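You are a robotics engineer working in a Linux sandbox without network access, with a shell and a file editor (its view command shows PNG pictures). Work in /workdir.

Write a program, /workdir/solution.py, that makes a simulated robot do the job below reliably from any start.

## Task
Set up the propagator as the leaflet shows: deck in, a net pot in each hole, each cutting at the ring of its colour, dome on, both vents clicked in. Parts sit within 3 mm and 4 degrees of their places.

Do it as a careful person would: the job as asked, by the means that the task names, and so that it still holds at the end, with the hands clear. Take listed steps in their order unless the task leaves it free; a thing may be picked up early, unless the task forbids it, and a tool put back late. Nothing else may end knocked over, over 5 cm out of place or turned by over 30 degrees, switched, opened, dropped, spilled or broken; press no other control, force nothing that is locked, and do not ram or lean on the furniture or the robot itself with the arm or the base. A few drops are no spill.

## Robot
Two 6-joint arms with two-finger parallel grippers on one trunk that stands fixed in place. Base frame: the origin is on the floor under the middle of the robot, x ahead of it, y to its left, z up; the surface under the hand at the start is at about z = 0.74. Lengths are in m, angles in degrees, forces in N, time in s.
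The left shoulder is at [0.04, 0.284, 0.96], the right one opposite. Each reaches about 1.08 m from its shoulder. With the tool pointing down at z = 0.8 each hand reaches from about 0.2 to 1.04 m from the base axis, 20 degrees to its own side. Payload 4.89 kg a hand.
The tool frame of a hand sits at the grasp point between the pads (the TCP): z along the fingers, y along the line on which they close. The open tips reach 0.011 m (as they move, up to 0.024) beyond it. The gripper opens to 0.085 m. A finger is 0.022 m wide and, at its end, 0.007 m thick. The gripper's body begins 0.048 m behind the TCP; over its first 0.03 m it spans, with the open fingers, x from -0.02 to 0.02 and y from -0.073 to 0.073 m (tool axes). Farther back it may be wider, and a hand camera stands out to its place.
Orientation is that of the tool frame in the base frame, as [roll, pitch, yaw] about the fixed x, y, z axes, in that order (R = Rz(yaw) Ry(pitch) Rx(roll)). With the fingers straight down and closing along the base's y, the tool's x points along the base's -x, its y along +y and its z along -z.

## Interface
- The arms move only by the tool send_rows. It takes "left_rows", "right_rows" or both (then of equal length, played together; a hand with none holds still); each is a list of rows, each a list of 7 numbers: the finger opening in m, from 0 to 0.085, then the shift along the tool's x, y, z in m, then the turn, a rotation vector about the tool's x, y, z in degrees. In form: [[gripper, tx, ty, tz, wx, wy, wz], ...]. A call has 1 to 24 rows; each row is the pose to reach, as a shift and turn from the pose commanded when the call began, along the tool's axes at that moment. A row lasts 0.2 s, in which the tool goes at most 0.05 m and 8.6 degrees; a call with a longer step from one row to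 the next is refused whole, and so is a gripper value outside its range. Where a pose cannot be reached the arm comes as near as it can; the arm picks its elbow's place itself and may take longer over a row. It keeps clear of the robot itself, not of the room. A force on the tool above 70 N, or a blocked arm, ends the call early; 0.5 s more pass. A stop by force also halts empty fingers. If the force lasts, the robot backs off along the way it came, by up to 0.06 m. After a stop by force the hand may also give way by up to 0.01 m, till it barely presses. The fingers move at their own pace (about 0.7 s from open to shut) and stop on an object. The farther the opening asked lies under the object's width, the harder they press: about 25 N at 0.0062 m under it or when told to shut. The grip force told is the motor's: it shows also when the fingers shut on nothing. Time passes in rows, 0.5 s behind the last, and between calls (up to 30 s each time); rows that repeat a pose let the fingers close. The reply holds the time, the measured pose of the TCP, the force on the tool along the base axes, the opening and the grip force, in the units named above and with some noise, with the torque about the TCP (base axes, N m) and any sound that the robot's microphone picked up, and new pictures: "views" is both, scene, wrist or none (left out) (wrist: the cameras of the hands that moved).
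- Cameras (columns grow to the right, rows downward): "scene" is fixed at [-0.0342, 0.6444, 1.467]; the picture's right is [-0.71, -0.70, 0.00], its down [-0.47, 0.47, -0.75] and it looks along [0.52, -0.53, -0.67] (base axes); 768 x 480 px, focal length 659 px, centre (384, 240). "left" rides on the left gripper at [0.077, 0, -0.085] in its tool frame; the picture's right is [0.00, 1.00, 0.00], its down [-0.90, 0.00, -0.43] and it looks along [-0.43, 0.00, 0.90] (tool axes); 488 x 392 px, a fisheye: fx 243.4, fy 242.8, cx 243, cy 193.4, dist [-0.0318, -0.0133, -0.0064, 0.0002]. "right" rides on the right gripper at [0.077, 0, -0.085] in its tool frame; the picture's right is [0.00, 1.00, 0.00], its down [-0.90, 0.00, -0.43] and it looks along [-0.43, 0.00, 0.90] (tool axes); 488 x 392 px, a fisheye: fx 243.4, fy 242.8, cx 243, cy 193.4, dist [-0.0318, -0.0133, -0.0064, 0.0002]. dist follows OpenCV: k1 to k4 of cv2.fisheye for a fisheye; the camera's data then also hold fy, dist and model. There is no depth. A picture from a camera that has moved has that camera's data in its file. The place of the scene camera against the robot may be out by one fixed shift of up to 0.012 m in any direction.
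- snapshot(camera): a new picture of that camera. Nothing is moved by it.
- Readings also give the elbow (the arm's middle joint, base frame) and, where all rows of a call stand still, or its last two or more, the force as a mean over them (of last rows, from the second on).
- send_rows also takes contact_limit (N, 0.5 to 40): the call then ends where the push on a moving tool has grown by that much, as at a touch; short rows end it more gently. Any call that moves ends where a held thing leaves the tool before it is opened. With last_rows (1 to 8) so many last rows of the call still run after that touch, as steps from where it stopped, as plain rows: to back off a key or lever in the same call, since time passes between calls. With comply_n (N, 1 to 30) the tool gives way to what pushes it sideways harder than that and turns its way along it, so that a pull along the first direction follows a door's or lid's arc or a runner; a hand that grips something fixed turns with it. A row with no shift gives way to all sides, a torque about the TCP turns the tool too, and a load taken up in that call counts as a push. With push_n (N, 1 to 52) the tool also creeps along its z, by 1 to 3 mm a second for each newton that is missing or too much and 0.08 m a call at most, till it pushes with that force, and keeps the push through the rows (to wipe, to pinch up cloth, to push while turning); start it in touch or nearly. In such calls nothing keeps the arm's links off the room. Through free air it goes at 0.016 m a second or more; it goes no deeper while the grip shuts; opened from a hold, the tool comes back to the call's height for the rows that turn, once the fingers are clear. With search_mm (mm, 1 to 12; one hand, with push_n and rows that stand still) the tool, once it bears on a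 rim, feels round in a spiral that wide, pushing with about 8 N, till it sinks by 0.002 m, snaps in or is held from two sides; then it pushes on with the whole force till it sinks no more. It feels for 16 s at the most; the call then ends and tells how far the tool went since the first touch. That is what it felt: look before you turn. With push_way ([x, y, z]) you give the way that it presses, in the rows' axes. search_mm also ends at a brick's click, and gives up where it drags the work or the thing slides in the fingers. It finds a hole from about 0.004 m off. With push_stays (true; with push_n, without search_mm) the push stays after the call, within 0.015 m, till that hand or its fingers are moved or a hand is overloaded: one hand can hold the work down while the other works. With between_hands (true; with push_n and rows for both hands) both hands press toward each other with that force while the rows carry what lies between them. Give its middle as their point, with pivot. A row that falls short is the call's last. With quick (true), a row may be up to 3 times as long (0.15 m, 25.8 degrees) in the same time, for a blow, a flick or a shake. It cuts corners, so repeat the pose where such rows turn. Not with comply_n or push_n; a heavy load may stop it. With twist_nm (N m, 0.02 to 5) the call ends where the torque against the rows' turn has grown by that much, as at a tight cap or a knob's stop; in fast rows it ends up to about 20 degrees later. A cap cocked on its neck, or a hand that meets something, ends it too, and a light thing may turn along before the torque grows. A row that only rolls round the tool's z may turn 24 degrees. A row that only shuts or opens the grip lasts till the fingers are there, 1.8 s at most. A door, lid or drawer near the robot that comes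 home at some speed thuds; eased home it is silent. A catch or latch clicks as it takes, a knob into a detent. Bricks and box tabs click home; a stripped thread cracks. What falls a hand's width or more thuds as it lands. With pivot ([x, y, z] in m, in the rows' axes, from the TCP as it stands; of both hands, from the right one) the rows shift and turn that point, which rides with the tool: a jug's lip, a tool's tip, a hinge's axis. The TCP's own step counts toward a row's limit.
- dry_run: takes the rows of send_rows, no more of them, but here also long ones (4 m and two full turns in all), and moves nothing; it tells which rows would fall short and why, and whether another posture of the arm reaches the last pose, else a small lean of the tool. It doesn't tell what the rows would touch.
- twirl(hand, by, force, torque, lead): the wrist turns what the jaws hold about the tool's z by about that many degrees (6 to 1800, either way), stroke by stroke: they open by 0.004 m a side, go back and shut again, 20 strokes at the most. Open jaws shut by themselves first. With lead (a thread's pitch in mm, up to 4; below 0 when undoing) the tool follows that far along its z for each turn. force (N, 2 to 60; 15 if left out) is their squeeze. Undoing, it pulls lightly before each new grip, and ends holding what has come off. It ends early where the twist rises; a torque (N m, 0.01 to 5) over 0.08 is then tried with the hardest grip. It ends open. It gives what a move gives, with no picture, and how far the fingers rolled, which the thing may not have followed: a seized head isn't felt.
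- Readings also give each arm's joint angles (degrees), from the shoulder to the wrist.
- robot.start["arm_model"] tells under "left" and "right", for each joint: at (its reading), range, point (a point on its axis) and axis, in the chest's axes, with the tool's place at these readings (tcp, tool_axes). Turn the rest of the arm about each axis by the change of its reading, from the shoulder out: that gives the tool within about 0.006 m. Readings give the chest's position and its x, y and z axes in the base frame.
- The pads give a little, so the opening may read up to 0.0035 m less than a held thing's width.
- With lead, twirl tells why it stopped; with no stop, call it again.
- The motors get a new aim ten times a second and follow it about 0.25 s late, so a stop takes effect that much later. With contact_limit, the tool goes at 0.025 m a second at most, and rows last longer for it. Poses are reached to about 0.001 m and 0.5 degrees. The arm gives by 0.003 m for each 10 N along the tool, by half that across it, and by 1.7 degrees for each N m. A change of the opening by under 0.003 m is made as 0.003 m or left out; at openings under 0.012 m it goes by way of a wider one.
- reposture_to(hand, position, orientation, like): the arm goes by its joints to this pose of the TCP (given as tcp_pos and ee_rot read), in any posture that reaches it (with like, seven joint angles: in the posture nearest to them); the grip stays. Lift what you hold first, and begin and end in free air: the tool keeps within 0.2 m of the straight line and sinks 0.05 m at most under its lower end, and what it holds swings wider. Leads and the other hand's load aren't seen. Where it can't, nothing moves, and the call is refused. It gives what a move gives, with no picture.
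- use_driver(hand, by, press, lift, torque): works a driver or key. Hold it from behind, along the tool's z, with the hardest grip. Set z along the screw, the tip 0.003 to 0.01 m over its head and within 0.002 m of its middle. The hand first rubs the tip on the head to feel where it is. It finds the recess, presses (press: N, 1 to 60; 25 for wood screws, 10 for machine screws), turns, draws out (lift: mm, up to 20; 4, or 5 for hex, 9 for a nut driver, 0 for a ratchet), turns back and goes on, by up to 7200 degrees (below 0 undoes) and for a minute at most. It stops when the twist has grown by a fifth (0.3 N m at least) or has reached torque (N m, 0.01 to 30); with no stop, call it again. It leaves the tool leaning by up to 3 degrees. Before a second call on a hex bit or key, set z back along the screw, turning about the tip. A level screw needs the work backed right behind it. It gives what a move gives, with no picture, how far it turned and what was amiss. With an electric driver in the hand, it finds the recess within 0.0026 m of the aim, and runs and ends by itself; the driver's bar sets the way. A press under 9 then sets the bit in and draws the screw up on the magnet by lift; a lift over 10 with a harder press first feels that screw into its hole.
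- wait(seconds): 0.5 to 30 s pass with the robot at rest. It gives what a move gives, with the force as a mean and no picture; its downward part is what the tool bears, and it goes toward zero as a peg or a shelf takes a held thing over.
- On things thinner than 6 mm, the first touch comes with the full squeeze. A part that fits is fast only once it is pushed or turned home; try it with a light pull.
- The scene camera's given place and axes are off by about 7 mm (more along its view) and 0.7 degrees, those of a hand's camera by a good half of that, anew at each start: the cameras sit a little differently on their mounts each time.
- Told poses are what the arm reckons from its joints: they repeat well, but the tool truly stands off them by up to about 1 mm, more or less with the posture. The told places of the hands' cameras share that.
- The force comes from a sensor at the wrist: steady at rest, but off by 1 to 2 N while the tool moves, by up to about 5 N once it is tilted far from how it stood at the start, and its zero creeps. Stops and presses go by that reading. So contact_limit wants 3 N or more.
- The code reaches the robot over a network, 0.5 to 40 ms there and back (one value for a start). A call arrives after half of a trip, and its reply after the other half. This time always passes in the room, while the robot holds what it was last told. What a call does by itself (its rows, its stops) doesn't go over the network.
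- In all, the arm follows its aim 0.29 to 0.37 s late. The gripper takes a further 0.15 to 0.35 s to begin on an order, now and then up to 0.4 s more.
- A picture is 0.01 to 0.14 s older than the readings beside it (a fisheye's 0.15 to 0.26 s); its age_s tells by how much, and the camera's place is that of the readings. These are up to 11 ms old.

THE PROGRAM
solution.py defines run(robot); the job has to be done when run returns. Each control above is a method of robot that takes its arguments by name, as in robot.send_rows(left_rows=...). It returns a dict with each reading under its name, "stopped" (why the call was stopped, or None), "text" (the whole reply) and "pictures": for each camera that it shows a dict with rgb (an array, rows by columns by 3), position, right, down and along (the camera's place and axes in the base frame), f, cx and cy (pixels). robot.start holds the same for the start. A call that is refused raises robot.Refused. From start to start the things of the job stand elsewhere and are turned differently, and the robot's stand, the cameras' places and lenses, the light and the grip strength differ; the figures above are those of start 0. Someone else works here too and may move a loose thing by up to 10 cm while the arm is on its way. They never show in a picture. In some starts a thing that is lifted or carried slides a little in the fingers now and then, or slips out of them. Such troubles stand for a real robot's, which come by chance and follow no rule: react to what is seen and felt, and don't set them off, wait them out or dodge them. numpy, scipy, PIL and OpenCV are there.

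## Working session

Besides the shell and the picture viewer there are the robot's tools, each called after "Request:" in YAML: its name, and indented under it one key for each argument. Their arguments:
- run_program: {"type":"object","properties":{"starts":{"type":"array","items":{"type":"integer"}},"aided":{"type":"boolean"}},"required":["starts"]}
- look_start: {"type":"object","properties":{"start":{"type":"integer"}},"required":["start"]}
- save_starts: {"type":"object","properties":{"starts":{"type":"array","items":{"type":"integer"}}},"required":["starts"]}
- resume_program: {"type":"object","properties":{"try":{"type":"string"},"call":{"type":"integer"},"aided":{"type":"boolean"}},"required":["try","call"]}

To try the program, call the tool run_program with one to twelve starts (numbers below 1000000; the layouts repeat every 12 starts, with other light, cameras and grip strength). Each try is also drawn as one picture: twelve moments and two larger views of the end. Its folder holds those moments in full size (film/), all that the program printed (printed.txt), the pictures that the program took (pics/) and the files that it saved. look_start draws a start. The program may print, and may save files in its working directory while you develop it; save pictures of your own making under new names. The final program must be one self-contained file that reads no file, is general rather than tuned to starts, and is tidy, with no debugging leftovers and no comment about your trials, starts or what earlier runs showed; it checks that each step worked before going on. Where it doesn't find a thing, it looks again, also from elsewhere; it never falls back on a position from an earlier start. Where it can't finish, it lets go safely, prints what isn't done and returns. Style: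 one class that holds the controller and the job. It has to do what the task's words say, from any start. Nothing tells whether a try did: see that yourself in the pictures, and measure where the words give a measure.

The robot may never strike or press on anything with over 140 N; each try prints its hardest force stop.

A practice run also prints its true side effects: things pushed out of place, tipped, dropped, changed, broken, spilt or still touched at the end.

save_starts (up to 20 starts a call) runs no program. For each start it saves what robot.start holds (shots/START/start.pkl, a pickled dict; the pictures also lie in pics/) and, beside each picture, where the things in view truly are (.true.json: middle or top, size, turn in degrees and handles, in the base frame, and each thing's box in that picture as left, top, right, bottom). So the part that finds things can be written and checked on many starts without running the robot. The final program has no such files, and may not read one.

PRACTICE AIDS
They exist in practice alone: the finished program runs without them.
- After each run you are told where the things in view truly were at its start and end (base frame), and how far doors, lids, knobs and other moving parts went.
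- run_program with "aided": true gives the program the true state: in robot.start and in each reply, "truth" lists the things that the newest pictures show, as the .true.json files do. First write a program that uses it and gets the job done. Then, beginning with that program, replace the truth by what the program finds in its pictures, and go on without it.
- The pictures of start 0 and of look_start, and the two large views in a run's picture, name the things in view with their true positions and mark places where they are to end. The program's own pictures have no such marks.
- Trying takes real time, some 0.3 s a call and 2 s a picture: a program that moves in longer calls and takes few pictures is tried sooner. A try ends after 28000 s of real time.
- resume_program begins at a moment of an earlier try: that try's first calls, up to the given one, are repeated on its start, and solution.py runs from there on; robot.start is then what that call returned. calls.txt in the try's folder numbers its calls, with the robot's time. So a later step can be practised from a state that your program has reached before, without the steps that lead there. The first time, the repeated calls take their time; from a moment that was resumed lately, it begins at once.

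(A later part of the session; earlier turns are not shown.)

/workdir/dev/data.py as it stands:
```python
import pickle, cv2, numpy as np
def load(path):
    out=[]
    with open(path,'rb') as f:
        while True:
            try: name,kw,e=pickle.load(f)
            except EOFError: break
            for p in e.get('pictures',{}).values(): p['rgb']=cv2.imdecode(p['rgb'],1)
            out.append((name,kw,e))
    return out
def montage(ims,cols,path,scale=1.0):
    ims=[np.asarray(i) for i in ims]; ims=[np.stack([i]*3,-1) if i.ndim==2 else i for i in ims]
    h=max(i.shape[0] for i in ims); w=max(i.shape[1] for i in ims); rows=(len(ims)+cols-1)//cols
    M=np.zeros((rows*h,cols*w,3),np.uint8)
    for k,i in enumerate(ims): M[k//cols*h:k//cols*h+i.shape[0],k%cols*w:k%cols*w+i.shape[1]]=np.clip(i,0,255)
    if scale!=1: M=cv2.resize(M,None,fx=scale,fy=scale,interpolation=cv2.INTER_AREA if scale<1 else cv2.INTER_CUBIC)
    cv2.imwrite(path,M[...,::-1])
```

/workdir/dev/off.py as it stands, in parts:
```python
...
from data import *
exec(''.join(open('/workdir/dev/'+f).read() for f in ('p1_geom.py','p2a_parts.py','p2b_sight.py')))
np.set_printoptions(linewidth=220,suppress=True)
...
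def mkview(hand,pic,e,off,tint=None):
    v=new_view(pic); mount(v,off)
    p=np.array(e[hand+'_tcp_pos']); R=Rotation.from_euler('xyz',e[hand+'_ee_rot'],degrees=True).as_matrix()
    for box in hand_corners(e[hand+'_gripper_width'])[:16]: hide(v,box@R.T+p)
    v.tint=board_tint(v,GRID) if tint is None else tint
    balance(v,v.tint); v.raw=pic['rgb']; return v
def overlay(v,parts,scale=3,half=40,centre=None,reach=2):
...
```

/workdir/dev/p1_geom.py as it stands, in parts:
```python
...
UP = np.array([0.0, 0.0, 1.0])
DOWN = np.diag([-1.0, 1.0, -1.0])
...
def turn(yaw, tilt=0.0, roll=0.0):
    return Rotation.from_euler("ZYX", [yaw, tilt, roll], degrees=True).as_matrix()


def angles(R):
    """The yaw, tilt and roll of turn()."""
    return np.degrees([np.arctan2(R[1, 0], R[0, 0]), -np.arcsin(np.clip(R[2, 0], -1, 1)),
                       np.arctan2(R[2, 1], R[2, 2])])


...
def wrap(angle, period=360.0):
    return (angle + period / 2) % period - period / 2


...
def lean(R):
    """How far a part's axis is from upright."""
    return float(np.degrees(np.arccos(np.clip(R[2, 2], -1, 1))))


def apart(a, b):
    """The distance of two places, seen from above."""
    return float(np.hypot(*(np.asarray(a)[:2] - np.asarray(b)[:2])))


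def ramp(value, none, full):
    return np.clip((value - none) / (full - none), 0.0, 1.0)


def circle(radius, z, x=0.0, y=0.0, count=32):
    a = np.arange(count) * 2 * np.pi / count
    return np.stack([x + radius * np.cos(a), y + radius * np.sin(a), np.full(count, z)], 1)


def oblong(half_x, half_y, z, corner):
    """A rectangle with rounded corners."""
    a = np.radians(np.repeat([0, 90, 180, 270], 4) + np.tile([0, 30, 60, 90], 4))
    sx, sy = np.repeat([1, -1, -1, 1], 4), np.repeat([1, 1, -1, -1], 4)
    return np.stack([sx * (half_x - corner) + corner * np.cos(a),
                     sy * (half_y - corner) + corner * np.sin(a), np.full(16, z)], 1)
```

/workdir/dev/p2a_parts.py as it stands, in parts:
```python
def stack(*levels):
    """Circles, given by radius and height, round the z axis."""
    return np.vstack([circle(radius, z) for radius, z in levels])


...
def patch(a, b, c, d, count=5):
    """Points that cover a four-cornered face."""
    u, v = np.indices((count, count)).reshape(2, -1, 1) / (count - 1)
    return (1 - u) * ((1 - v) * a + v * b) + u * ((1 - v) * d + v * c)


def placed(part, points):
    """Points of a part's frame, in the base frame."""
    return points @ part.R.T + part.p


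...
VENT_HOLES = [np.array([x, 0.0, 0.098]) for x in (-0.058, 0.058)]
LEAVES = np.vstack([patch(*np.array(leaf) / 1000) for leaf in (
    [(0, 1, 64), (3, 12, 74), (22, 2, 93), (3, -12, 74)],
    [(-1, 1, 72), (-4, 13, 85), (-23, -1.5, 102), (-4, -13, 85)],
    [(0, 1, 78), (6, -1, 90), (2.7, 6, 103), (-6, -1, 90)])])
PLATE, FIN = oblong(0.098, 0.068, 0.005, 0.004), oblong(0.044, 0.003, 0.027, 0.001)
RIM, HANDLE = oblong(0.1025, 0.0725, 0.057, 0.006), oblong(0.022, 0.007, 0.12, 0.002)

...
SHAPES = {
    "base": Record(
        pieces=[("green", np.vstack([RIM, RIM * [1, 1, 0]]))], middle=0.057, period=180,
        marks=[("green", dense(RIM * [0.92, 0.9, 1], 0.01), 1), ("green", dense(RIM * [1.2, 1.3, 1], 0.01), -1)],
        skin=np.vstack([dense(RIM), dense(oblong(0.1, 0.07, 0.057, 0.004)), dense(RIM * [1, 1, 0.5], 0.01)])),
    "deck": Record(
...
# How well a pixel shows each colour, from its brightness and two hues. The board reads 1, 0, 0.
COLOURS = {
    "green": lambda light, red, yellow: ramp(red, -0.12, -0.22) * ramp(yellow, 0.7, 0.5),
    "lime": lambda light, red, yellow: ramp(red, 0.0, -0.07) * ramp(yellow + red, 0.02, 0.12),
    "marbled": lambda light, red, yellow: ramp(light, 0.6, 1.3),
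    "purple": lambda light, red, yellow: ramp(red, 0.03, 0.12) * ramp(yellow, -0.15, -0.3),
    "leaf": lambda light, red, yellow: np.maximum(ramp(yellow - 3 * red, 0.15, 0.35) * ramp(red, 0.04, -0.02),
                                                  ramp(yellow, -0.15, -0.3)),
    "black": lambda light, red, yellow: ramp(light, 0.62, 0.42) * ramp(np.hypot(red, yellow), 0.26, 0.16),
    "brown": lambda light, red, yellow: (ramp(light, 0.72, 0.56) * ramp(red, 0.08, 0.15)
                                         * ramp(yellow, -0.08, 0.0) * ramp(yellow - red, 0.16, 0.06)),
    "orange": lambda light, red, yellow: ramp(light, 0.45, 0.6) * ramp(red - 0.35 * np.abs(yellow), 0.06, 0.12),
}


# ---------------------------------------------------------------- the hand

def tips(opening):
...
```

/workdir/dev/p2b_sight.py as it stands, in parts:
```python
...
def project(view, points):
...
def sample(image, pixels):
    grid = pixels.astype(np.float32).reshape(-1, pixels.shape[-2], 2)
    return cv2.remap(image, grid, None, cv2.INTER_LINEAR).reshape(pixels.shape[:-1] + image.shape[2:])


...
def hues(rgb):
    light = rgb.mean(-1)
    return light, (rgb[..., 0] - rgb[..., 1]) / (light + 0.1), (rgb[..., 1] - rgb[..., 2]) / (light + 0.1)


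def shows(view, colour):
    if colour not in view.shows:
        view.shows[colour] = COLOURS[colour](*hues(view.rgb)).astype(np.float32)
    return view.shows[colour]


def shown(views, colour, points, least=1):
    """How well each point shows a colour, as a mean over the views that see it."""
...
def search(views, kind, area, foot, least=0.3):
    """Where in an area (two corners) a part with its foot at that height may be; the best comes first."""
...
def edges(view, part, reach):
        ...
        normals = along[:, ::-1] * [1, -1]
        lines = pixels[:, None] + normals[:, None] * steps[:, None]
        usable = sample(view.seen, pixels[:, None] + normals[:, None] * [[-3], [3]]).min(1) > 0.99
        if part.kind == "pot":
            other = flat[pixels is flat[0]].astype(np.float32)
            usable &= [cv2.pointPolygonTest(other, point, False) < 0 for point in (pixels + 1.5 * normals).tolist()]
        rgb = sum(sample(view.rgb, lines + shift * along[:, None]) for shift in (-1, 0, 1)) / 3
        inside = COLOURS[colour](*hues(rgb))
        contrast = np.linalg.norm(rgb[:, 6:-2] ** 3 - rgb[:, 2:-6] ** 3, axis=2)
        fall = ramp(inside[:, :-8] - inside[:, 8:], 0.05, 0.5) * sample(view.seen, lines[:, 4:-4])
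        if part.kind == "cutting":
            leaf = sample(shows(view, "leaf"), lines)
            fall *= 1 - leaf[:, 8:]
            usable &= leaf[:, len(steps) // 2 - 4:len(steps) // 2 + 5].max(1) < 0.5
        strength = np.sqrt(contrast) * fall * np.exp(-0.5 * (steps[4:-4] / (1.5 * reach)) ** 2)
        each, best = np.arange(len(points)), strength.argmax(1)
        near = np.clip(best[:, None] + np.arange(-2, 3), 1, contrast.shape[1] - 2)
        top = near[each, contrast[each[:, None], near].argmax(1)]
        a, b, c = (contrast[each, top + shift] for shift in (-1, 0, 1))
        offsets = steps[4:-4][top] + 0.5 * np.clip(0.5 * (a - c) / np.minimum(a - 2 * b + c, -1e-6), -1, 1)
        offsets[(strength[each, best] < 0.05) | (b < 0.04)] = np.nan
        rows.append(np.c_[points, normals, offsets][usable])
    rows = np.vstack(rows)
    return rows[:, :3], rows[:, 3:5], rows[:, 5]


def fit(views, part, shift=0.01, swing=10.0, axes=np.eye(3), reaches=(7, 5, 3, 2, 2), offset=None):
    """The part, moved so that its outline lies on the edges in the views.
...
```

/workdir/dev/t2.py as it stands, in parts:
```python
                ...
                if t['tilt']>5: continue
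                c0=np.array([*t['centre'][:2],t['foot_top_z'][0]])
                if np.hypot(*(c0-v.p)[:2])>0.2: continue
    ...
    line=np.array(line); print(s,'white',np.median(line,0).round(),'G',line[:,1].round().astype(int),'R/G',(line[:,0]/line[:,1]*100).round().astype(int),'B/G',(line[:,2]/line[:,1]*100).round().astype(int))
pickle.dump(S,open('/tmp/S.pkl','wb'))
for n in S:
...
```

```bash
cd /workdir/dev; export OMP_NUM_THREADS=1 OPENBLAS_NUM_THREADS=1; python - <<'EOF'
s=open('p2b_sight.py').read()
s=s.replace("contrast = np.linalg.norm(rgb[:, 6:-2] ** 3 - rgb[:, 2:-6] ** 3, axis=2)","contrast = np.linalg.norm(rgb[:, 6:-2] ** 2.4 - rgb[:, 2:-6] ** 2.4, axis=2)")
s=s.replace("strength = np.sqrt(contrast) * fall","strength = np.cbrt(contrast) * fall").replace("(strength[each, best] < 0.05) | (b < 0.04)","(strength[each, best] < 0.07) | (b < 0.015)")
s+='''

def spin_leaves(views, part):
    """Turns a cutting about its stem to where its leaves are seen, and names their colour."""
    turns = np.array([part.R @ turn(yaw) for yaw in range(0, 360, 10)])
    scores = shown(views, "leaf", LEAVES @ turns.transpose(0, 2, 1) + part.p).mean(1)
    best = np.argmax(scores + 0.5 * (np.roll(scores, 1) + np.roll(scores, -1)))
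    part.R, part.leafy = turns[best], scores[best]
    pixels = [project(view, placed(part, LEAVES)) for view in views]
    weight = np.concatenate([sample(shows(v, "leaf") * v.seen, p) for v, p in zip(views, pixels)]) + 1e-6
    yellow = np.average(np.concatenate([hues(sample(v.rgb, p))[2] for v, p in zip(views, pixels)]), weights=weight)
    part.colour = "purple" if yellow < 0 else "lime" if yellow > 0.42 else "marbled"
    part.yellow = yellow
    return part


def facing(views, point, count=6):
    """The nearest views that see a point."""
    seeing = [view for view in views if sample(view.seen, project(view, point[None]))[0] > 0.99]
    return sorted(seeing, key=lambda view: np.linalg.norm(view.p - point))[:count]


def identify(views, guess):
    """The pose of a small part that search() found, whether it stands or lies; None if it is not such a part."""
    shape = SHAPES[guess.kind]
    middle = shape.middle * UP
    views = facing(views, placed(guess, middle))
    if len(views) < 2:
        return None
    cube = placed(guess, middle) + (np.indices((13, 13, 13)).reshape(3, -1).T - [6, 6, 7]) * 0.004
    centre = np.average(cube, 0, shown(views, shape.pieces[0][0], cube, 2) ** 6 + 1e-9)
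    poses = [np.eye(3)] + [turn(yaw, 84) for yaw in range(0, 360, 30)] + [DOWN]
    trials = [Record(kind=guess.kind, p=centre - R @ middle, R=R) for R in poses]
    if guess.kind == "cutting":
        trials = trials[:1] + sorted((spin_leaves(views, part) for part in trials[1:-1]), key=lambda part: -part.leafy)[:3]
    fits = []
    for part in trials:
        part = fit(views, part, swing=12.0)
        part.score = part.share * (ramp(spin_leaves(views, part).leafy, 0.1, 0.5) if part.kind == "cutting" else 1)
        fits.append(part)
        if part.score > 0.85:
            break
    part = max(fits, key=lambda part: part.score)
    return part if part.score > 0.5 else None
'''
open('p2b_sight.py','w').write(s)
s=open('p2a_parts.py').read()
s=s.replace("oblong(0.1025, 0.0725, 0.057, 0.006)","oblong(0.1021, 0.0721, 0.057, 0.0075)")
open('p2a_parts.py','w').write(s)
EOF
cat > t5.py <<'EOF'
from off import *
D=pickle.load(open('/tmp/D.pkl','rb')); OUT=pickle.load(open('/tmp/OUT.pkl','rb'))
for s in D:
    off=OUT[s]['off']; P=D[s]['pics']; v0=mkview(*P[0],off); vs=[mkview(*P[i],off,v0.tint) for i in (5,6,7)]
    d=Record(**OUT[s]['deck'])
    b=search(vs,'base',((.4,-.2),(.85,.2)),d.p[2])[0]; b=fit(vs[:2],b,swing=(.05,.05,10),shift=(.02,.02,.001),reaches=(12,8,5,3,2,2))
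    ol=np.zeros(6); l0=mkview(*P[11],ol); ls=[l0]+[mkview(*P[i],ol,l0.tint) for i in (12,15,16)]
    for k in range(2):
        f=fit(ls,b,swing=.001,shift=1e-5,offset=ol,reaches=(10,8,5,3,2,2)); 
    OUT[s].update(base=vars(b),left=ol); print(s,round(b.share,2),((b.p-d.p)*1e3).round(1),(ol[:3]*1e3).round(1),np.degrees(ol[3:]).round(1),round(f.share,2))
pickle.dump(OUT,open('/tmp/OUT.pkl','wb'))
EOF
timeout 500 python t5.py
cat > t6.py <<'EOF'
from off import *
D=pickle.load(open('/tmp/D.pkl','rb')); OUT=pickle.load(open('/tmp/OUT.pkl','rb'))
kinds=sys.argv[1].split(','); ims=[]
for s in (map(int,sys.argv[2:]) if sys.argv[2:] else D):
  P=D[s]['pics']; b=Record(**OUT[s]['base']); z=OUT[s]['deck']['p'][2]
  for kind in kinds:
    t0=time.time()
    off,idx=(OUT[s]['off'],(0,1,3,5,6,7,8,9,10)) if kind=='cutting' else (OUT[s]['left'],(11,12,13,14,15,16))
    v0=mkview(*P[idx[0]],off); vs=[v0]+[mkview(*P[i],off,v0.tint) for i in idx[1:]]
    area=((.2,-.75),(.85,b.p[1]+.1)) if kind=='cutting' else ((.2,b.p[1]-.1),(.85,.75))
    C=search(vs,kind,area,z,0.2); T=[t for t in D[s]['truth'] if kind in t['name']]; line=[]; used=set()
    for c in C:
        p=identify(vs,c)
        k=min(range(len(T)),key=lambda k:apart(T[k]['centre'],c.p)); t=T[k]; real=apart(t['centre'],c.p)<.045
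        if p is None:
            if real: line.append('MISS %.2f'%c.score); ims.append(overlay(facing(vs,c.p)[0],[c]))
            else: line.append('(%.2f)'%c.score)
            continue
        h={'pot':.0195,'cutting':.052,'vent':.0095}[kind]; e=(placed(p,h*UP)-t['centre'])*1e3
        txt='%.2f/%.2f'%(c.score,p.score)
        if not real: txt='NEW '+txt+str(p.p.round(3))+' %d'%lean(p.R)
        else:
            used.add(k)
            if np.abs(e).max()>3.5 or abs(lean(p.R)-t['tilt'])>6: txt+=' ERR%s tilt %d/%d'%(e.round(0),lean(p.R),t['tilt']); ims.append(overlay(facing(vs,c.p)[0],[p]))
            elif t['tilt']>10: txt+=' L'
            if kind=='cutting':
                txt+=' %s%.1f'%(p.colour[0] if p.colour in t['name'] else 'WRONG',p.yellow)
                if t['tilt']<10: txt+=' %+d'%wrap(angles(p.R)[0]-t['yaw'],180)
        line.append(txt)
    print(s,kind,'%.1fs'%(time.time()-t0),'' if len(used)==len(T) else 'LOST %d'%(len(T)-len(used)),' | '.join(line))
if ims: montage(ims[:21],7,'/tmp/m.png')
EOF
timeout 570 python t6.py cutting
```

```text
12 0.95 [ -5.1 264.9  -0.4] [ 6.6 -5.7  2.7] [-0.6 -0.2  0.4] 0.78
13 0.97 [ -4.4 265.   -1. ] [1.9 5.2 2. ] [ 0.7  0.5 -0.3] 0.66
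14 0.92 [ -4.8 264.8  -0.3] [0.1 0.1 2.1] [ 0.2  0.2 -0.4] 0.69
15 0.97 [ -4.5 265.2  -1.1] [-3.4 -0.4  2.5] [ 0.1  0.3 -0.5] 0.69
16 0.99 [ -4.5 265.   -0.4] [ 0.7  1.  -2.1] [ 0.  -0.4 -0.5] 0.76
17 0.96 [-12.7 323.1  -0. ] [ 0.6 -2.5 -6.8] [0.1 0.3 0.2] 0.66
18 0.95 [ 12.8 284.7   0.3] [-1.1  1.8 -0.6] [-0.3 -0.3 -0.2] 0.72
19 0.97 [ 23.8 258.1  -0.3] [-8.   6.3 11.1] [ 0.3  0.6 -0.3] 0.94
20 0.9 [ -5.3 264.9  -0.5] [ 1.9 -1.8  8. ] [0.1 0.1 0.2] 0.89
21 0.92 [ 20.6 233.7  -0.9] [ 6.  -1.8 10.8] [-0.3 -0.7 -0.2] 0.62
22 0.97 [ 37.8 273.2  -0.8] [8.7 7.1 0.5] [ 0.2 -0.5 -0.2] 0.68
23 0.98 [ -4.9 264.8  -0.4] [-2.5  5.4  4.5] [-0.3 -0.3  0.2] 0.85
12 cutting 2.0s  0.92/0.90 l0.7 +7 | 0.86/0.69 ERR[ 0. -0. -4.] tilt 0/0 p-0.5 -8 | 0.83/0.84 m0.2 +14 | 0.73/0.85 p-0.4 +2 | 0.71/0.82 l0.8 -10 | (0.70) | 0.66/0.80 m0.2 -1 | (0.54) | (0.53) | (0.51) | (0.50) | (0.49) | (0.37) | (0.33) | (0.32) | (0.31)
13 cutting 2.1s  0.86/0.70 ERR[-1. -1. -6.] tilt 8/0 p-0.4 -16 | 0.85/0.62 p-0.4 +2 | 0.81/0.64 ERR[-0. -3. -4.] tilt 0/0 m0.2 +3 | 0.78/0.63 L l0.5 | 0.77/0.83 m0.2 -59 | 0.69/0.74 ERR[ 2. -4. -2.] tilt 3/0 l0.6 -4 | (0.57) | (0.52) | (0.46) | (0.38) | (0.34) | (0.34) | (0.31) | (0.30) | (0.29)
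14 cutting 2.1s  0.91/0.53 m0.3 -44 | 0.87/0.68 l1.0 +9 | 0.85/0.69 p-0.4 +5 | 0.84/0.69 m0.3 -8 | 0.78/0.65 L l0.7 | 0.74/0.72 p-0.4 +0 | (0.39) | (0.37) | (0.35) | (0.30) | (0.28) | (0.27) | (0.25) | (0.24) | (0.24) | (0.22)
15 cutting 1.9s  0.91/0.66 l0.9 -5 | 0.90/0.95 l0.8 +8 | 0.89/0.74 ERR[-0. -1. -5.] tilt 2/0 m0.3 +2 | 0.89/0.82 p-0.4 +7 | 0.79/0.82 m0.2 -1 | 0.77/0.81 p-0.4 +5 | (0.50) | (0.46) | (0.40) | (0.37) | (0.35) | (0.29) | (0.27) | (0.26) | (0.25) | (0.24)
16 cutting 2.0s  0.91/0.74 l0.8 +0 | 0.88/0.70 ERR[-1. -1. -5.] tilt 1/0 l0.8 +0 | 0.86/0.64 p-0.4 +26 | 0.82/0.57 p-0.4 +56 | 0.80/0.70 ERR[-1. -2. -4.] tilt 1/0 m0.2 +0 | 0.71/0.78 m0.2 +5 | (0.51) | (0.48) | (0.46) | (0.41) | (0.36) | (0.33) | (0.30) | (0.28) | (0.26) | (0.23)
17 cutting 1.8s  0.91/0.70 m0.2 +2 | 0.88/0.90 p-0.4 +9 | 0.83/0.77 m0.3 +2 | 0.82/0.86 l0.8 -2 | 0.78/0.84 p-0.4 +1 | 0.68/0.97 L WRONG0.3 | (0.48) | (0.41) | (0.41) | (0.39) | (0.36) | (0.33) | (0.32) | (0.30) | (0.29) | (0.27)
18 cutting 1.6s  0.93/0.93 p-0.4 +0 | 0.87/0.86 p-0.4 -10 | 0.84/0.92 m0.3 -6 | 0.83/0.80 l0.9 +5 | 0.78/0.75 L l0.7 | 0.73/0.92 m0.3 -1 | (0.68) | (0.56) | (0.47) | (0.38) | (0.35) | (0.34) | (0.32) | (0.31) | (0.31) | (0.29)
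19 cutting 1.6s  0.90/0.73 p-0.4 +6 | 0.85/0.72 m0.3 -10 | 0.81/0.91 p-0.4 -4 | 0.79/0.88 l0.8 -5 | 0.78/0.85 L l0.8 | 0.68/0.71 m0.3 +0 | (0.49) | (0.49) | (0.42) | (0.35) | (0.33) | (0.32) | (0.32) | NEW 0.31/0.51[ 0.737 -0.218  0.755] 96 | (0.27) | (0.25)
20 cutting 1.7s  0.91/0.78 l0.7 -2 | 0.90/0.57 p-0.4 +3 | 0.85/0.66 p-0.4 -1 | 0.81/0.63 m0.2 +2 | 0.77/0.87 l0.8 -2 | 0.77/0.71 ERR[ 0. -1. -4.] tilt 1/0 m0.2 +4 | (0.53) | (0.39) | (0.23) | (0.23) | (0.22) | (0.22) | (0.21)
21 cutting 1.3s  0.87/0.90 m0.3 -3 | 0.80/0.91 l0.9 +6 | 0.79/0.85 p-0.4 +8 | 0.71/0.91 m0.3 -11 | 0.70/0.89 l1.0 -3 | 0.69/0.88 p-0.4 +4 | (0.64) | (0.59) | (0.51) | (0.42) | (0.40) | (0.39) | (0.39) | (0.38) | (0.38) | (0.34)
22 cutting 1.5s  0.92/0.74 p-0.4 -6 | 0.84/0.89 l0.8 +3 | 0.83/0.74 m0.2 +0 | 0.80/0.79 p-0.4 +5 | 0.76/0.92 m0.3 -1 | 0.75/0.88 l0.8 -8 | (0.46) | NEW 0.32/0.54[ 0.808 -0.105  0.747] 89 | (0.26) | (0.25) | (0.23) | (0.23) | (0.20)
23 cutting 1.7s  0.91/0.68 ERR[ 0. -0. -4.] tilt 1/0 m0.3 -2 | 0.90/0.86 l0.7 +5 | 0.88/0.67 ERR[ 1.  1. -4.] tilt 1/0 p-0.4 +10 | 0.83/0.90 m0.3 -1 | 0.78/0.71 L l0.8 | 0.72/0.78 p-0.4 +6 | (0.47) | (0.41) | (0.33) | (0.27) | (0.24) | (0.22) | (0.22)
```

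```bash
cd /workdir/dev; export OMP_NUM_THREADS=1 OPENBLAS_NUM_THREADS=1; cat > t7.py <<'EOF'
from off import *
D=pickle.load(open('/tmp/D.pkl','rb')); OUT=pickle.load(open('/tmp/OUT.pkl','rb'))
ims=[]
for s,k in ((13,0),(13,4),(14,0),(16,3),(17,5)):
    kind='cutting';P=D[s]['pics']; b=Record(**OUT[s]['base']); z=OUT[s]['deck']['p'][2]
    off,idx=(OUT[s]['off'],(0,1,3,5,6,7,8,9,10))
    v0=mkview(*P[idx[0]],off); vs=[v0]+[mkview(*P[i],off,v0.tint) for i in idx[1:]]
    c=search(vs,kind,((.2,-.75),(.85,b.p[1]+.1)),z,0.2)[k]; p=identify(vs,c)
    f=facing(vs,c.p+.024*UP); row=[overlay(v,[p],3,45,project(v,placed(p,.05*UP))) for v in f]
    ims+=row+[row[0]*0]*(6-len(row))
montage(ims,6,'/tmp/m.png')
EOF
python t7.py
```

```text
(no output)
```

View /tmp/m.png

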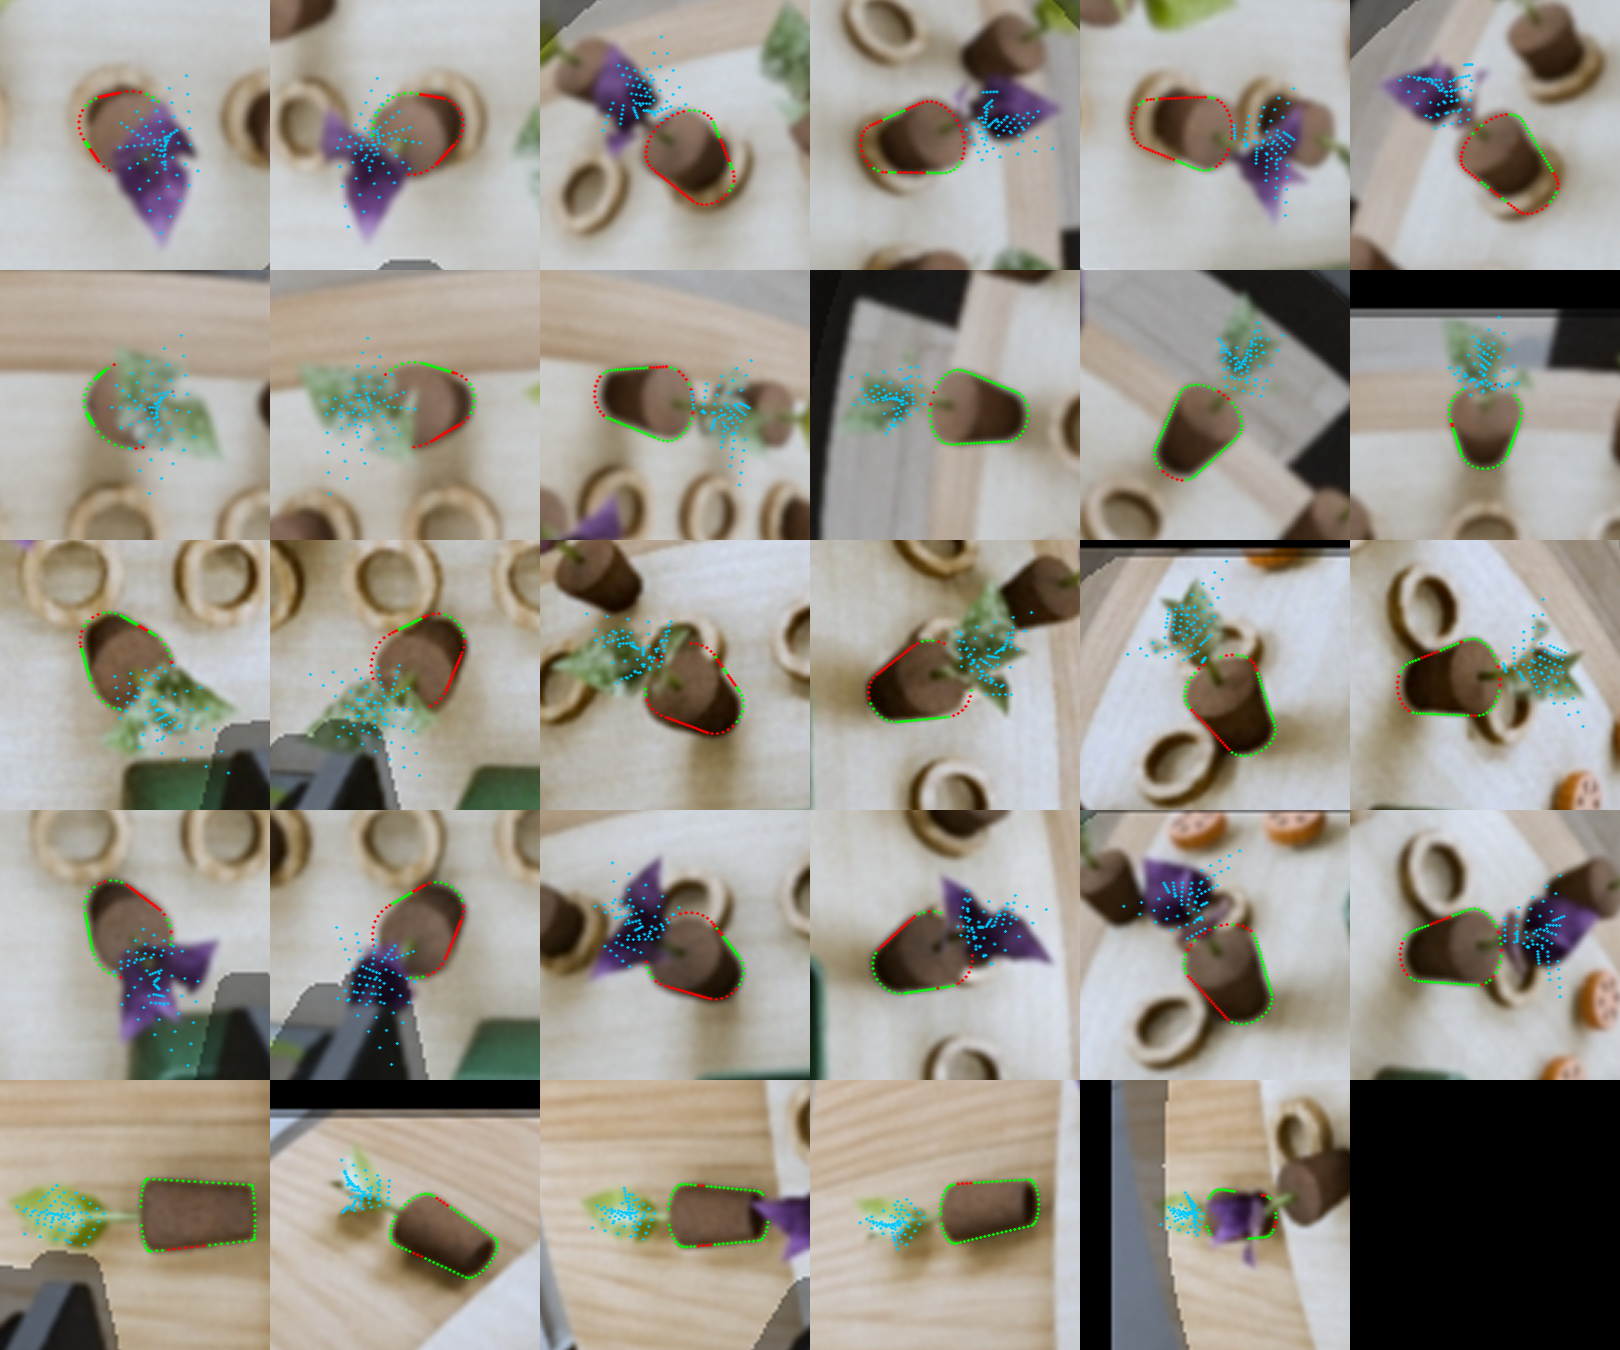

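```bash
cd /workdir/dev; export OMP_NUM_THREADS=1 OPENBLAS_NUM_THREADS=1; cat > t8.py <<'EOF'
from off import *
D=pickle.load(open('/tmp/D.pkl','rb')); OUT=pickle.load(open('/tmp/OUT.pkl','rb'))
S={k:[] for k in('plug','lime','marb','purp','pot','vent','bg','handle')}; CROPS=[]
def mask(v,groups,er):
    m=np.zeros(v.seen.shape,np.uint8)
    for P in groups: cv2.fillConvexPoly(m,cv2.convexHull((project(v,P)*8).astype(np.int32)),1,8,3)
    k=cv2.getStructuringElement(cv2.MORPH_ELLIPSE,(2*abs(er)+1,)*2)
    return (cv2.erode(m,k) if er>0 else cv2.dilate(m,k))>0
for s in D:
    P=D[s]['pics']; d=OUT[s]['deck']; td=[t for t in D[s]['truth'] if 'deck' in t['name']][0]; sh=d['p']-[*td['centre'][:2],.749]
    parts=[]
    for t in D[s]['truth']:
        k=[k for k in SHAPES if k in t['name']][0]
        parts.append(Record(kind=k,name=t['name'],tilt=t['tilt'],p=np.array([*t['centre'][:2],t['foot_top_z'][0]])+sh,R=turn(t['yaw'])))
    for off,idx in((OUT[s]['off'],(0,1,3,5,6,7,8,9,10)),(OUT[s]['left'],(11,12,13,14,15,16))):
        v0=mkview(*P[idx[0]],off)
        for i in idx:
            v=mkview(*P[i],off,v0.tint); H=np.stack(hues(v.rgb),-1); ok=v.seen>0
            cut=[p for p in parts if p.kind=='cutting' and p.tilt<5]
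            lf=lambda p:[placed(p,l) for l in LEAVES.reshape(3,-1,3)]
            allleaf=mask(v,[l for p in cut for l in lf(p)],-6)
            anyp=mask(v,[placed(p,SHAPES[p.kind].skin) for p in parts if p.kind!='dome']+[placed(p,stack((.07,-.01),(.07,.05))) for p in parts if p.tilt>5],-5)
            for p in parts:
                if p.tilt>5 or np.linalg.norm(v.p-p.p)>.4: continue
                if p.kind=='cutting' and i<11:
                    S['plug'].append(H[mask(v,[placed(p,stack((.0125,.012),(.0153,.044)))],2)&~allleaf&ok]); S[p.name[:4]].append(H[mask(v,lf(p),2)&ok])
                    S['bg'].append(H[mask(v,[placed(p,circle(.04,0))],-1)&~anyp&ok])
                    c=project(v,placed(p,.085*UP)).round().astype(int)
                    if 50<c[0]<438 and 50<c[1]<300: CROPS.append((Record(p=v.p,R=v.R,lens=v.lens,focus=v.focus,centre=v.centre-c+45),p,H[c[1]-45:c[1]+45,c[0]-45:c[0]+45].copy(),v.seen[c[1]-45:c[1]+45,c[0]-45:c[0]+45].copy()))
                if p.kind=='pot' and i>10: S['pot'].append(H[mask(v,[placed(p,SHAPES['pot'].skin)],3)&~mask(v,[placed(p,stack((.0175,.039),(.012,.005)))],-1)&ok])
                if p.kind=='vent': S['vent'].append(H[mask(v,[placed(p,SHAPES['vent'].pieces[0][1])],2)&~mask(v,[placed(p,circle(.011,.019))],-1)&~allleaf&ok])
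                if p.kind=='dome' and i>14: S['handle'].append(H[mask(v,[placed(p,SHAPES['dome'].pieces[0][1])],3)&ok])
S={k:np.concatenate(v) for k,v in S.items()}; pickle.dump((S,CROPS),open('/tmp/S.pkl','wb'))
ims=[]
for pair in((1,2),(1,0)):
  for k,x in S.items():
    rg={0:(0,1.3),1:(-.5,.6),2:(-.8,1.4)}
    h=np.histogram2d(x[:,pair[1]],x[:,pair[0]],(110,110),(rg[pair[1]],rg[pair[0]]))[0][::-1]
    im=cv2.applyColorMap(cv2.resize((np.log1p(h/h.max()*300)/5.71*255).astype(np.uint8),(220,220),interpolation=0),cv2.COLORMAP_INFERNO)[...,::-1].copy()
    for a in(-.2,0,.2,.4): u=int((a+.5)/1.1*220); cv2.line(im,(u,0),(u,220),(90,90,90) if a else (200,200,200))
    for a in((-.4,0,.4,.8) if pair[1]==2 else(.25,.5,.75,1)): lo,hi=rg[pair[1]]; u=int(220-(a-lo)/(hi-lo)*220); cv2.line(im,(0,u),(220,u),(90,90,90) if a%1 else (200,200,200))
    cv2.putText(im,k,(3,14),0,.5,(255,255,255)); ims.append(im)
montage(ims,8,'/tmp/m.png'); print(len(CROPS))
EOF
python t8.py
```

```text
328
```

View /tmp/m.png

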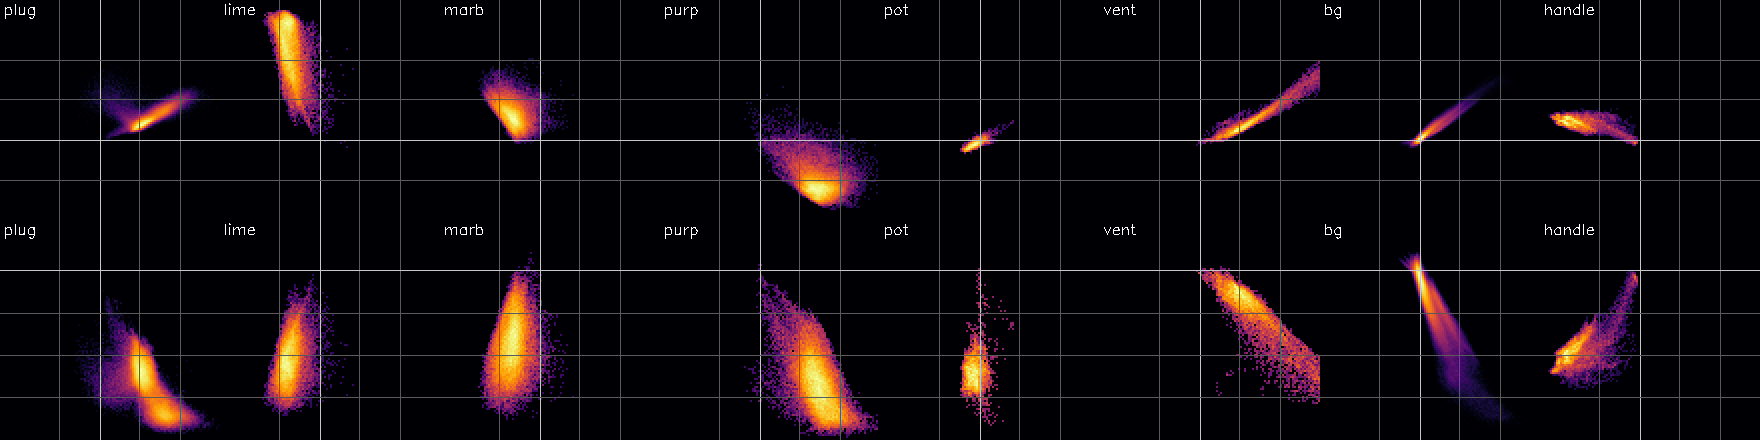

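```bash
cd /workdir/dev; export OMP_NUM_THREADS=1 OPENBLAS_NUM_THREADS=1; python - <<'EOF'
s=open('p2a_parts.py').read()
a=s.index('COLOURS = {'); b=s.index('# ---------------------------------------------------------------- the hand')
s=s[:a]+'''COLOURS = {
    "green": lambda light, red, yellow: ramp(red, -0.1, -0.2) * ramp(red + 0.4 * yellow, -0.05, -0.13),
    "lime": lambda light, red, yellow: ramp(red, 0.0, -0.07) * ramp(yellow + red, 0.02, 0.12),
    "marbled": lambda light, red, yellow: ramp(light, 0.6, 1.3),
    "purple": lambda light, red, yellow: ramp(red - yellow, 0.2, 0.4),
    "leaf": lambda light, red, yellow: np.maximum(
        ramp(yellow - 2 * red, 0.08, 0.25) * ramp(red + 0.4 * yellow, -0.2, -0.13), ramp(red - yellow, 0.2, 0.4)),
    "black": lambda light, red, yellow: ramp(light, 0.68, 0.48) * ramp(np.hypot(red, yellow), 0.26, 0.17),
    "brown": lambda light, red, yellow: (ramp(light, 0.74, 0.6) * ramp(1.35 * red - yellow, 0.0, 0.07)
                                         * ramp(yellow, -0.03, 0.05)),
    "orange": lambda light, red, yellow: (ramp(light + 1.3 * red, 0.85, 1.0) * ramp(yellow, -0.1, -0.03)
                                          * ramp(red - 0.5 * np.maximum(yellow, 0), 0.04, 0.1)),
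}


'''+s[b:]
open('p2a_parts.py','w').write(s)
EOF
cat > t9.py <<'EOF'
from off import *
S,C=pickle.load(open('/tmp/S.pkl','rb'))
for c in COLOURS: print(c.ljust(8),{k:round(float(COLOURS[c](*x.T).mean()),2) for k,x in S.items()})
C=[c for c in C if np.linalg.norm(c[0].p-c[1].p)<.36]; print(len(C))
W=[cv2.resize(((COLOURS['leaf'](*H.transpose(2,0,1))-.55)*seen).astype(np.float32),None,fx=2,fy=2) for v,p,H,seen in C]
def score(X):
    t=0
    for (v,p,H,seen),w in zip(C,W):
        m=np.zeros((180,180),np.uint8); uv=((project(v,placed(p,X/1000))*2+.5)*8).astype(np.int32)
        for l in uv: cv2.fillConvexPoly(m,cv2.convexHull(l),1,8,3)
        t+=cv2.sumElems(w*m)[0]
    return t
X=np.array([[(0, 1, 64), (3, 12, 74), (22, 2, 93), (3, -12, 74)],[(-1, 1, 72), (-4, 13, 85), (-23, -1.5, 102), (-4, -13, 85)],[(0, 1, 78), (6, -1, 90), (2.7, 6, 103), (-6, -1, 90)]],float)
b=score(X); print(b); t0=time.time()
for st in(3,2,2,1,1,1):
    for i in np.ndindex(X.shape):
        for sg in(-1,1):
            while True:
                Y=X.copy(); Y[i]+=sg*st; s=score(Y)
                if s>b and Y[...,2].max()<=104: b,X=s,Y
                else: break
    print(st,b,time.time()-t0,flush=True)
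print(X.round(0).tolist())
EOF
timeout 550 python t9.py
```

```text
green    {'plug': 0.0, 'lime': 0.0, 'marb': 0.09, 'purp': 0.0, 'pot': 0.0, 'vent': 0.0, 'bg': 0.0, 'handle': 0.92}
lime     {'plug': 0.0, 'lime': 0.98, 'marb': 0.64, 'purp': 0.0, 'pot': 0.0, 'vent': 0.0, 'bg': 0.0, 'handle': 0.01}
marbled  {'plug': 0.0, 'lime': 0.01, 'marb': 0.06, 'purp': 0.01, 'pot': 0.01, 'vent': 0.24, 'bg': 0.37, 'handle': 0.02}
purple   {'plug': 0.0, 'lime': 0.0, 'marb': 0.0, 'purp': 0.96, 'pot': 0.0, 'vent': 0.0, 'bg': 0.0, 'handle': 0.0}
leaf     {'plug': 0.02, 'lime': 1.0, 'marb': 0.99, 'purp': 0.96, 'pot': 0.0, 'vent': 0.0, 'bg': 0.0, 'handle': 0.12}
black    {'plug': 0.09, 'lime': 0.0, 'marb': 0.03, 'purp': 0.02, 'pot': 0.95, 'vent': 0.0, 'bg': 0.01, 'handle': 0.01}
brown    {'plug': 0.92, 'lime': 0.0, 'marb': 0.0, 'purp': 0.01, 'pot': 0.02, 'vent': 0.28, 'bg': 0.0, 'handle': 0.0}
orange   {'plug': 0.0, 'lime': 0.0, 'marb': 0.0, 'purp': 0.0, 'pot': 0.0, 'vent': 0.93, 'bg': 0.0, 'handle': 0.0}
279
205588.8700890392
3 216523.64711102657 1.7529847621917725
2 219694.377630407 3.303835391998291
2 221825.06833737902 4.674525260925293
1 224482.93339535967 6.303986310958862
1 225063.60502910241 7.66925573348999
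1 225140.92004837282 9.045539855957031
[[[-2.0, 0.0, 54.0], [6.0, 13.0, 75.0], [22.0, 2.0, 93.0], [6.0, -10.0, 77.0]], [[3.0, 0.0, 69.0], [-4.0, 12.0, 85.0], [-23.0, -2.0, 101.0], [-4.0, -15.0, 84.0]], [[0.0, 0.0, 41.0], [9.0, -2.0, 90.0], [3.0, 5.0, 101.0], [-4.0, 0.0, 92.0]]]
```

```bash
cd /workdir/dev; export OMP_NUM_THREADS=1 OPENBLAS_NUM_THREADS=1; python - <<'EOF'
s=open('p2a_parts.py').read()
a=s.index('LEAVES = '); b=s.index('PLATE, FIN')
s=s[:a]+'''BLADES = np.array([[(0, 0, 58), (5, 12, 75), (22, 2, 93), (5, -11, 76)],
                   [(2, 0, 69), (-4, 12, 85), (-23, -2, 102), (-4, -14, 84)],
                   [(0, 0, 70), (8, -2, 90), (3, 6, 103), (-5, -1, 91)]]) / 1000
LEAVES = np.vstack([patch(*blade) for blade in BLADES])
'''+s[b:]
open('p2a_parts.py','w').write(s)
s=open('p2b_sight.py').read()
a=s.index('def spin_leaves'); b=s.index('def facing')
s=s[:a]+'''def spin_leaves(views, part):
    """Turns a cutting about its stem to where its leaves are seen, and names their colour."""
    turns = np.array([part.R @ turn(yaw) for yaw in range(0, 360, 10)])
    window = np.indices((160, 160)).T - 80.0
    leafy, seen, yellow, masks = [], [], [], np.zeros((len(turns), len(views), 160, 160), np.uint8)
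    for index, view in enumerate(views):
        centre, zoom = project(view, placed(part, 0.082 * UP)), 0.15 / np.linalg.norm(view.p - placed(part, 0.082 * UP))
        pixels = centre + zoom * window
        seen.append(sample(view.seen, pixels))
        leafy.append(sample(shows(view, "leaf"), pixels) * seen[-1])
        yellow.append(hues(sample(view.rgb, pixels))[2])
        for mask, R in zip(masks[:, index], turns):
            for blade in (project(view, BLADES @ R.T + part.p) - centre) / zoom + 80.5:
                cv2.fillConvexPoly(mask, cv2.convexHull(blade.astype(np.int32)), 1)
    covered, area = (np.array([np.sum(maps, where=mask > 0) for mask in masks]) for maps in (np.array(leafy), np.array(seen)))
    scores = covered - 0.4 * area
    best = np.argmax(scores + 0.5 * (np.roll(scores, 1) + np.roll(scores, -1)))
    part.R, part.leafy = turns[best], covered[best] / max(area[best], 1)
    low, high = np.percentile(np.r_[np.array(yellow)[(masks[best] > 0) & (np.array(leafy) > 0.5)], 0.0], [50, 85])
    part.colour = "purple" if low < -0.05 else "lime" if high > 0.55 else "marbled"
    part.yellow = high
    return part


'''+s[b:]
s=s.replace('''        trials = trials[:1] + sorted((spin_leaves(views, part) for part in trials[1:-1]), key=lambda part: -part.leafy)[:3]
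''','''        trials[1:] = sorted(trials[1:-1], key=lambda part: -shown(views, "leaf", placed(part, LEAVES)).mean())[:3]
''')
s=s.replace('''            usable &= leaf[:, len(steps) // 2 - 4:len(steps) // 2 + 5].max(1) < 0.5
''','''            usable &= leaf[:, len(steps) // 2 - 4:len(steps) // 2 + 5].max(1) < 0.5
            usable &= (points[:, 2] > 0.014) | (lean(part.R) > 30)      # the foot may stand in a ring
''')
s=s.replace("** 2.4 - rgb[:, 2:-6] ** 2.4","** GAMMA - rgb[:, 2:-6] ** GAMMA")
s=s.replace("        if part.score > 0.85:","        if part.score > 0.8:")
s="\nimport os; GAMMA=float(os.environ.get('GAMMA',2))\n"+s
open('p2b_sight.py','w').write(s)
s=open('t6.py').read()
s=s.replace("            used.add(k)\n","            used.add(k); ST.append([*(e-(OUT[s]['deck']['p']-[*[t for t in D[s]['truth'] if 'deck' in t['name']][0]['centre'][:2],.749])*1e3),lean(p.R)-t['tilt'],p.share])\n").replace("kinds=sys","ST=[]; kinds=sys")
s=s.replace("line.append('(%.2f)'%c.score)","pass")
s+="print('mean',np.mean(ST,0).round(2),'sd',np.std(ST,0).round(2),'min',np.min(ST,0).round(2),'max',np.max(ST,0).round(2))\n"
open('t6.py','w').write(s)
EOF
(GAMMA=1 timeout 570 python t6.py cutting | tail -1) & (GAMMA=2 timeout 570 python t6.py cutting); wait
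```

```text
mean [ 0.15 -0.61 -2.6   1.03  0.84] sd [0.76 0.74 0.94 1.24 0.1 ] min [-2.26 -2.62 -4.76 -5.21  0.56] max [2.16 0.88 0.36 3.92 0.98]
12 cutting 1.9s  0.94/0.91 l1.0 +0 | 0.88/0.80 ERR[ 1. -0. -4.] tilt 0/0 p-0.3 +0 | 0.86/0.86 m0.3 +0 | 0.76/0.98 p-0.3 +0 | 0.75/0.98 l1.1 +0 | 0.65/0.86 m0.3 +2
13 cutting 2.1s  0.91/0.70 p-0.2 +0 | 0.88/0.68 p-0.2 +3 | 0.87/0.75 L WRONG0.5 | 0.84/0.81 ERR[ 0. -3. -4.] tilt 1/0 m0.3 +2 | 0.76/0.86 m0.3 +0 | 0.68/0.76 l0.8 +6
14 cutting 2.5s  0.92/0.54 m0.4 +6 | 0.87/0.70 p-0.2 +0 | 0.86/0.64 l1.2 -4 | 0.83/0.72 m0.5 +0 | 0.82/0.67 L l1.0 | 0.74/0.80 p-0.2 +0
15 cutting 1.9s  0.93/0.82 p-0.2 +1 | 0.91/0.77 l1.1 +4 | 0.91/0.84 ERR[ 0. -0. -5.] tilt 1/0 m0.3 +0 | 0.90/0.93 l1.1 -3 | 0.82/0.90 m0.4 +0 | 0.82/0.87 p-0.2 +0
16 cutting 2.3s  0.91/0.76 l1.1 +2 | 0.89/0.74 ERR[-1. -1. -6.] tilt 1/0 l1.1 -4 | 0.86/0.61 ERR[-3. -0. -2.] tilt 6/0 p-0.3 +10 | 0.83/0.57 p-0.2 +17 | 0.80/0.73 ERR[-0. -2. -5.] tilt 1/0 m0.3 +0 | 0.70/0.78 ERR[ 0. -2. -4.] tilt 0/0 m0.3 +0
17 cutting 1.5s  0.93/0.81 m0.4 +3 | 0.88/0.96 p-0.2 +1 | 0.84/0.85 m0.4 +0 | 0.82/0.89 l1.1 +3 | 0.80/0.91 p-0.2 -2 | 0.68/0.98 L WRONG0.5
18 cutting 1.9s  0.92/0.96 p-0.2 +3 | 0.87/0.78 L l0.9 | 0.87/0.91 p-0.2 -1 | 0.83/0.95 m0.4 +0 | 0.81/0.89 l1.2 -2 | 0.79/0.95 m0.4 +0
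19 cutting 1.3s  0.91/0.86 ERR[ 2. -2. -4.] tilt 1/0 p-0.2 +0 | 0.89/0.83 L l0.9 | 0.85/0.77 m0.4 -5 | 0.84/0.97 p-0.2 -2 | 0.81/0.89 l1.1 +3 | 0.70/0.87 m0.4 -5
20 cutting 1.8s  0.92/0.61 p-0.3 +0 | 0.91/0.80 l1.0 +2 | 0.86/0.70 p-0.3 -5 | 0.82/0.77 m0.3 +7 | 0.78/0.76 ERR[-0. -1. -4.] tilt 1/0 m0.3 +4 | 0.77/0.97 l1.0 +4
21 cutting 2.1s  0.88/0.91 m0.4 +0 | 0.84/0.99 l1.2 +4 | 0.83/0.93 p-0.3 +4 | 0.82/0.98 l1.2 +1 | 0.73/0.95 m0.4 +0 | 0.69/0.95 p-0.2 -1
22 cutting 1.3s  0.90/0.84 p-0.3 -4 | 0.82/0.93 l1.1 +4 | 0.81/0.79 m0.3 -3 | 0.74/0.96 l1.0 -5 | 0.74/0.85 p-0.3 -2 | 0.72/0.96 m0.4 -4
23 cutting 2.0s  0.88/0.77 ERR[ 0. -0. -4.] tilt 1/0 m0.4 -2 | 0.83/0.82 ERR[ 1.  0. -4.] tilt 0/0 p-0.2 +3 | 0.82/0.87 l1.1 +6 | 0.79/0.74 L l1.0 | 0.78/0.92 m0.4 +6 | 0.69/0.95 p-0.2 +3
mean [ 0.13 -0.61 -2.87  1.02  0.83] sd [0.78 0.72 0.97 1.47 0.11] min [-3.15 -2.62 -5.28 -5.13  0.54] max [2.13 0.81 0.35 6.68 0.99]
```

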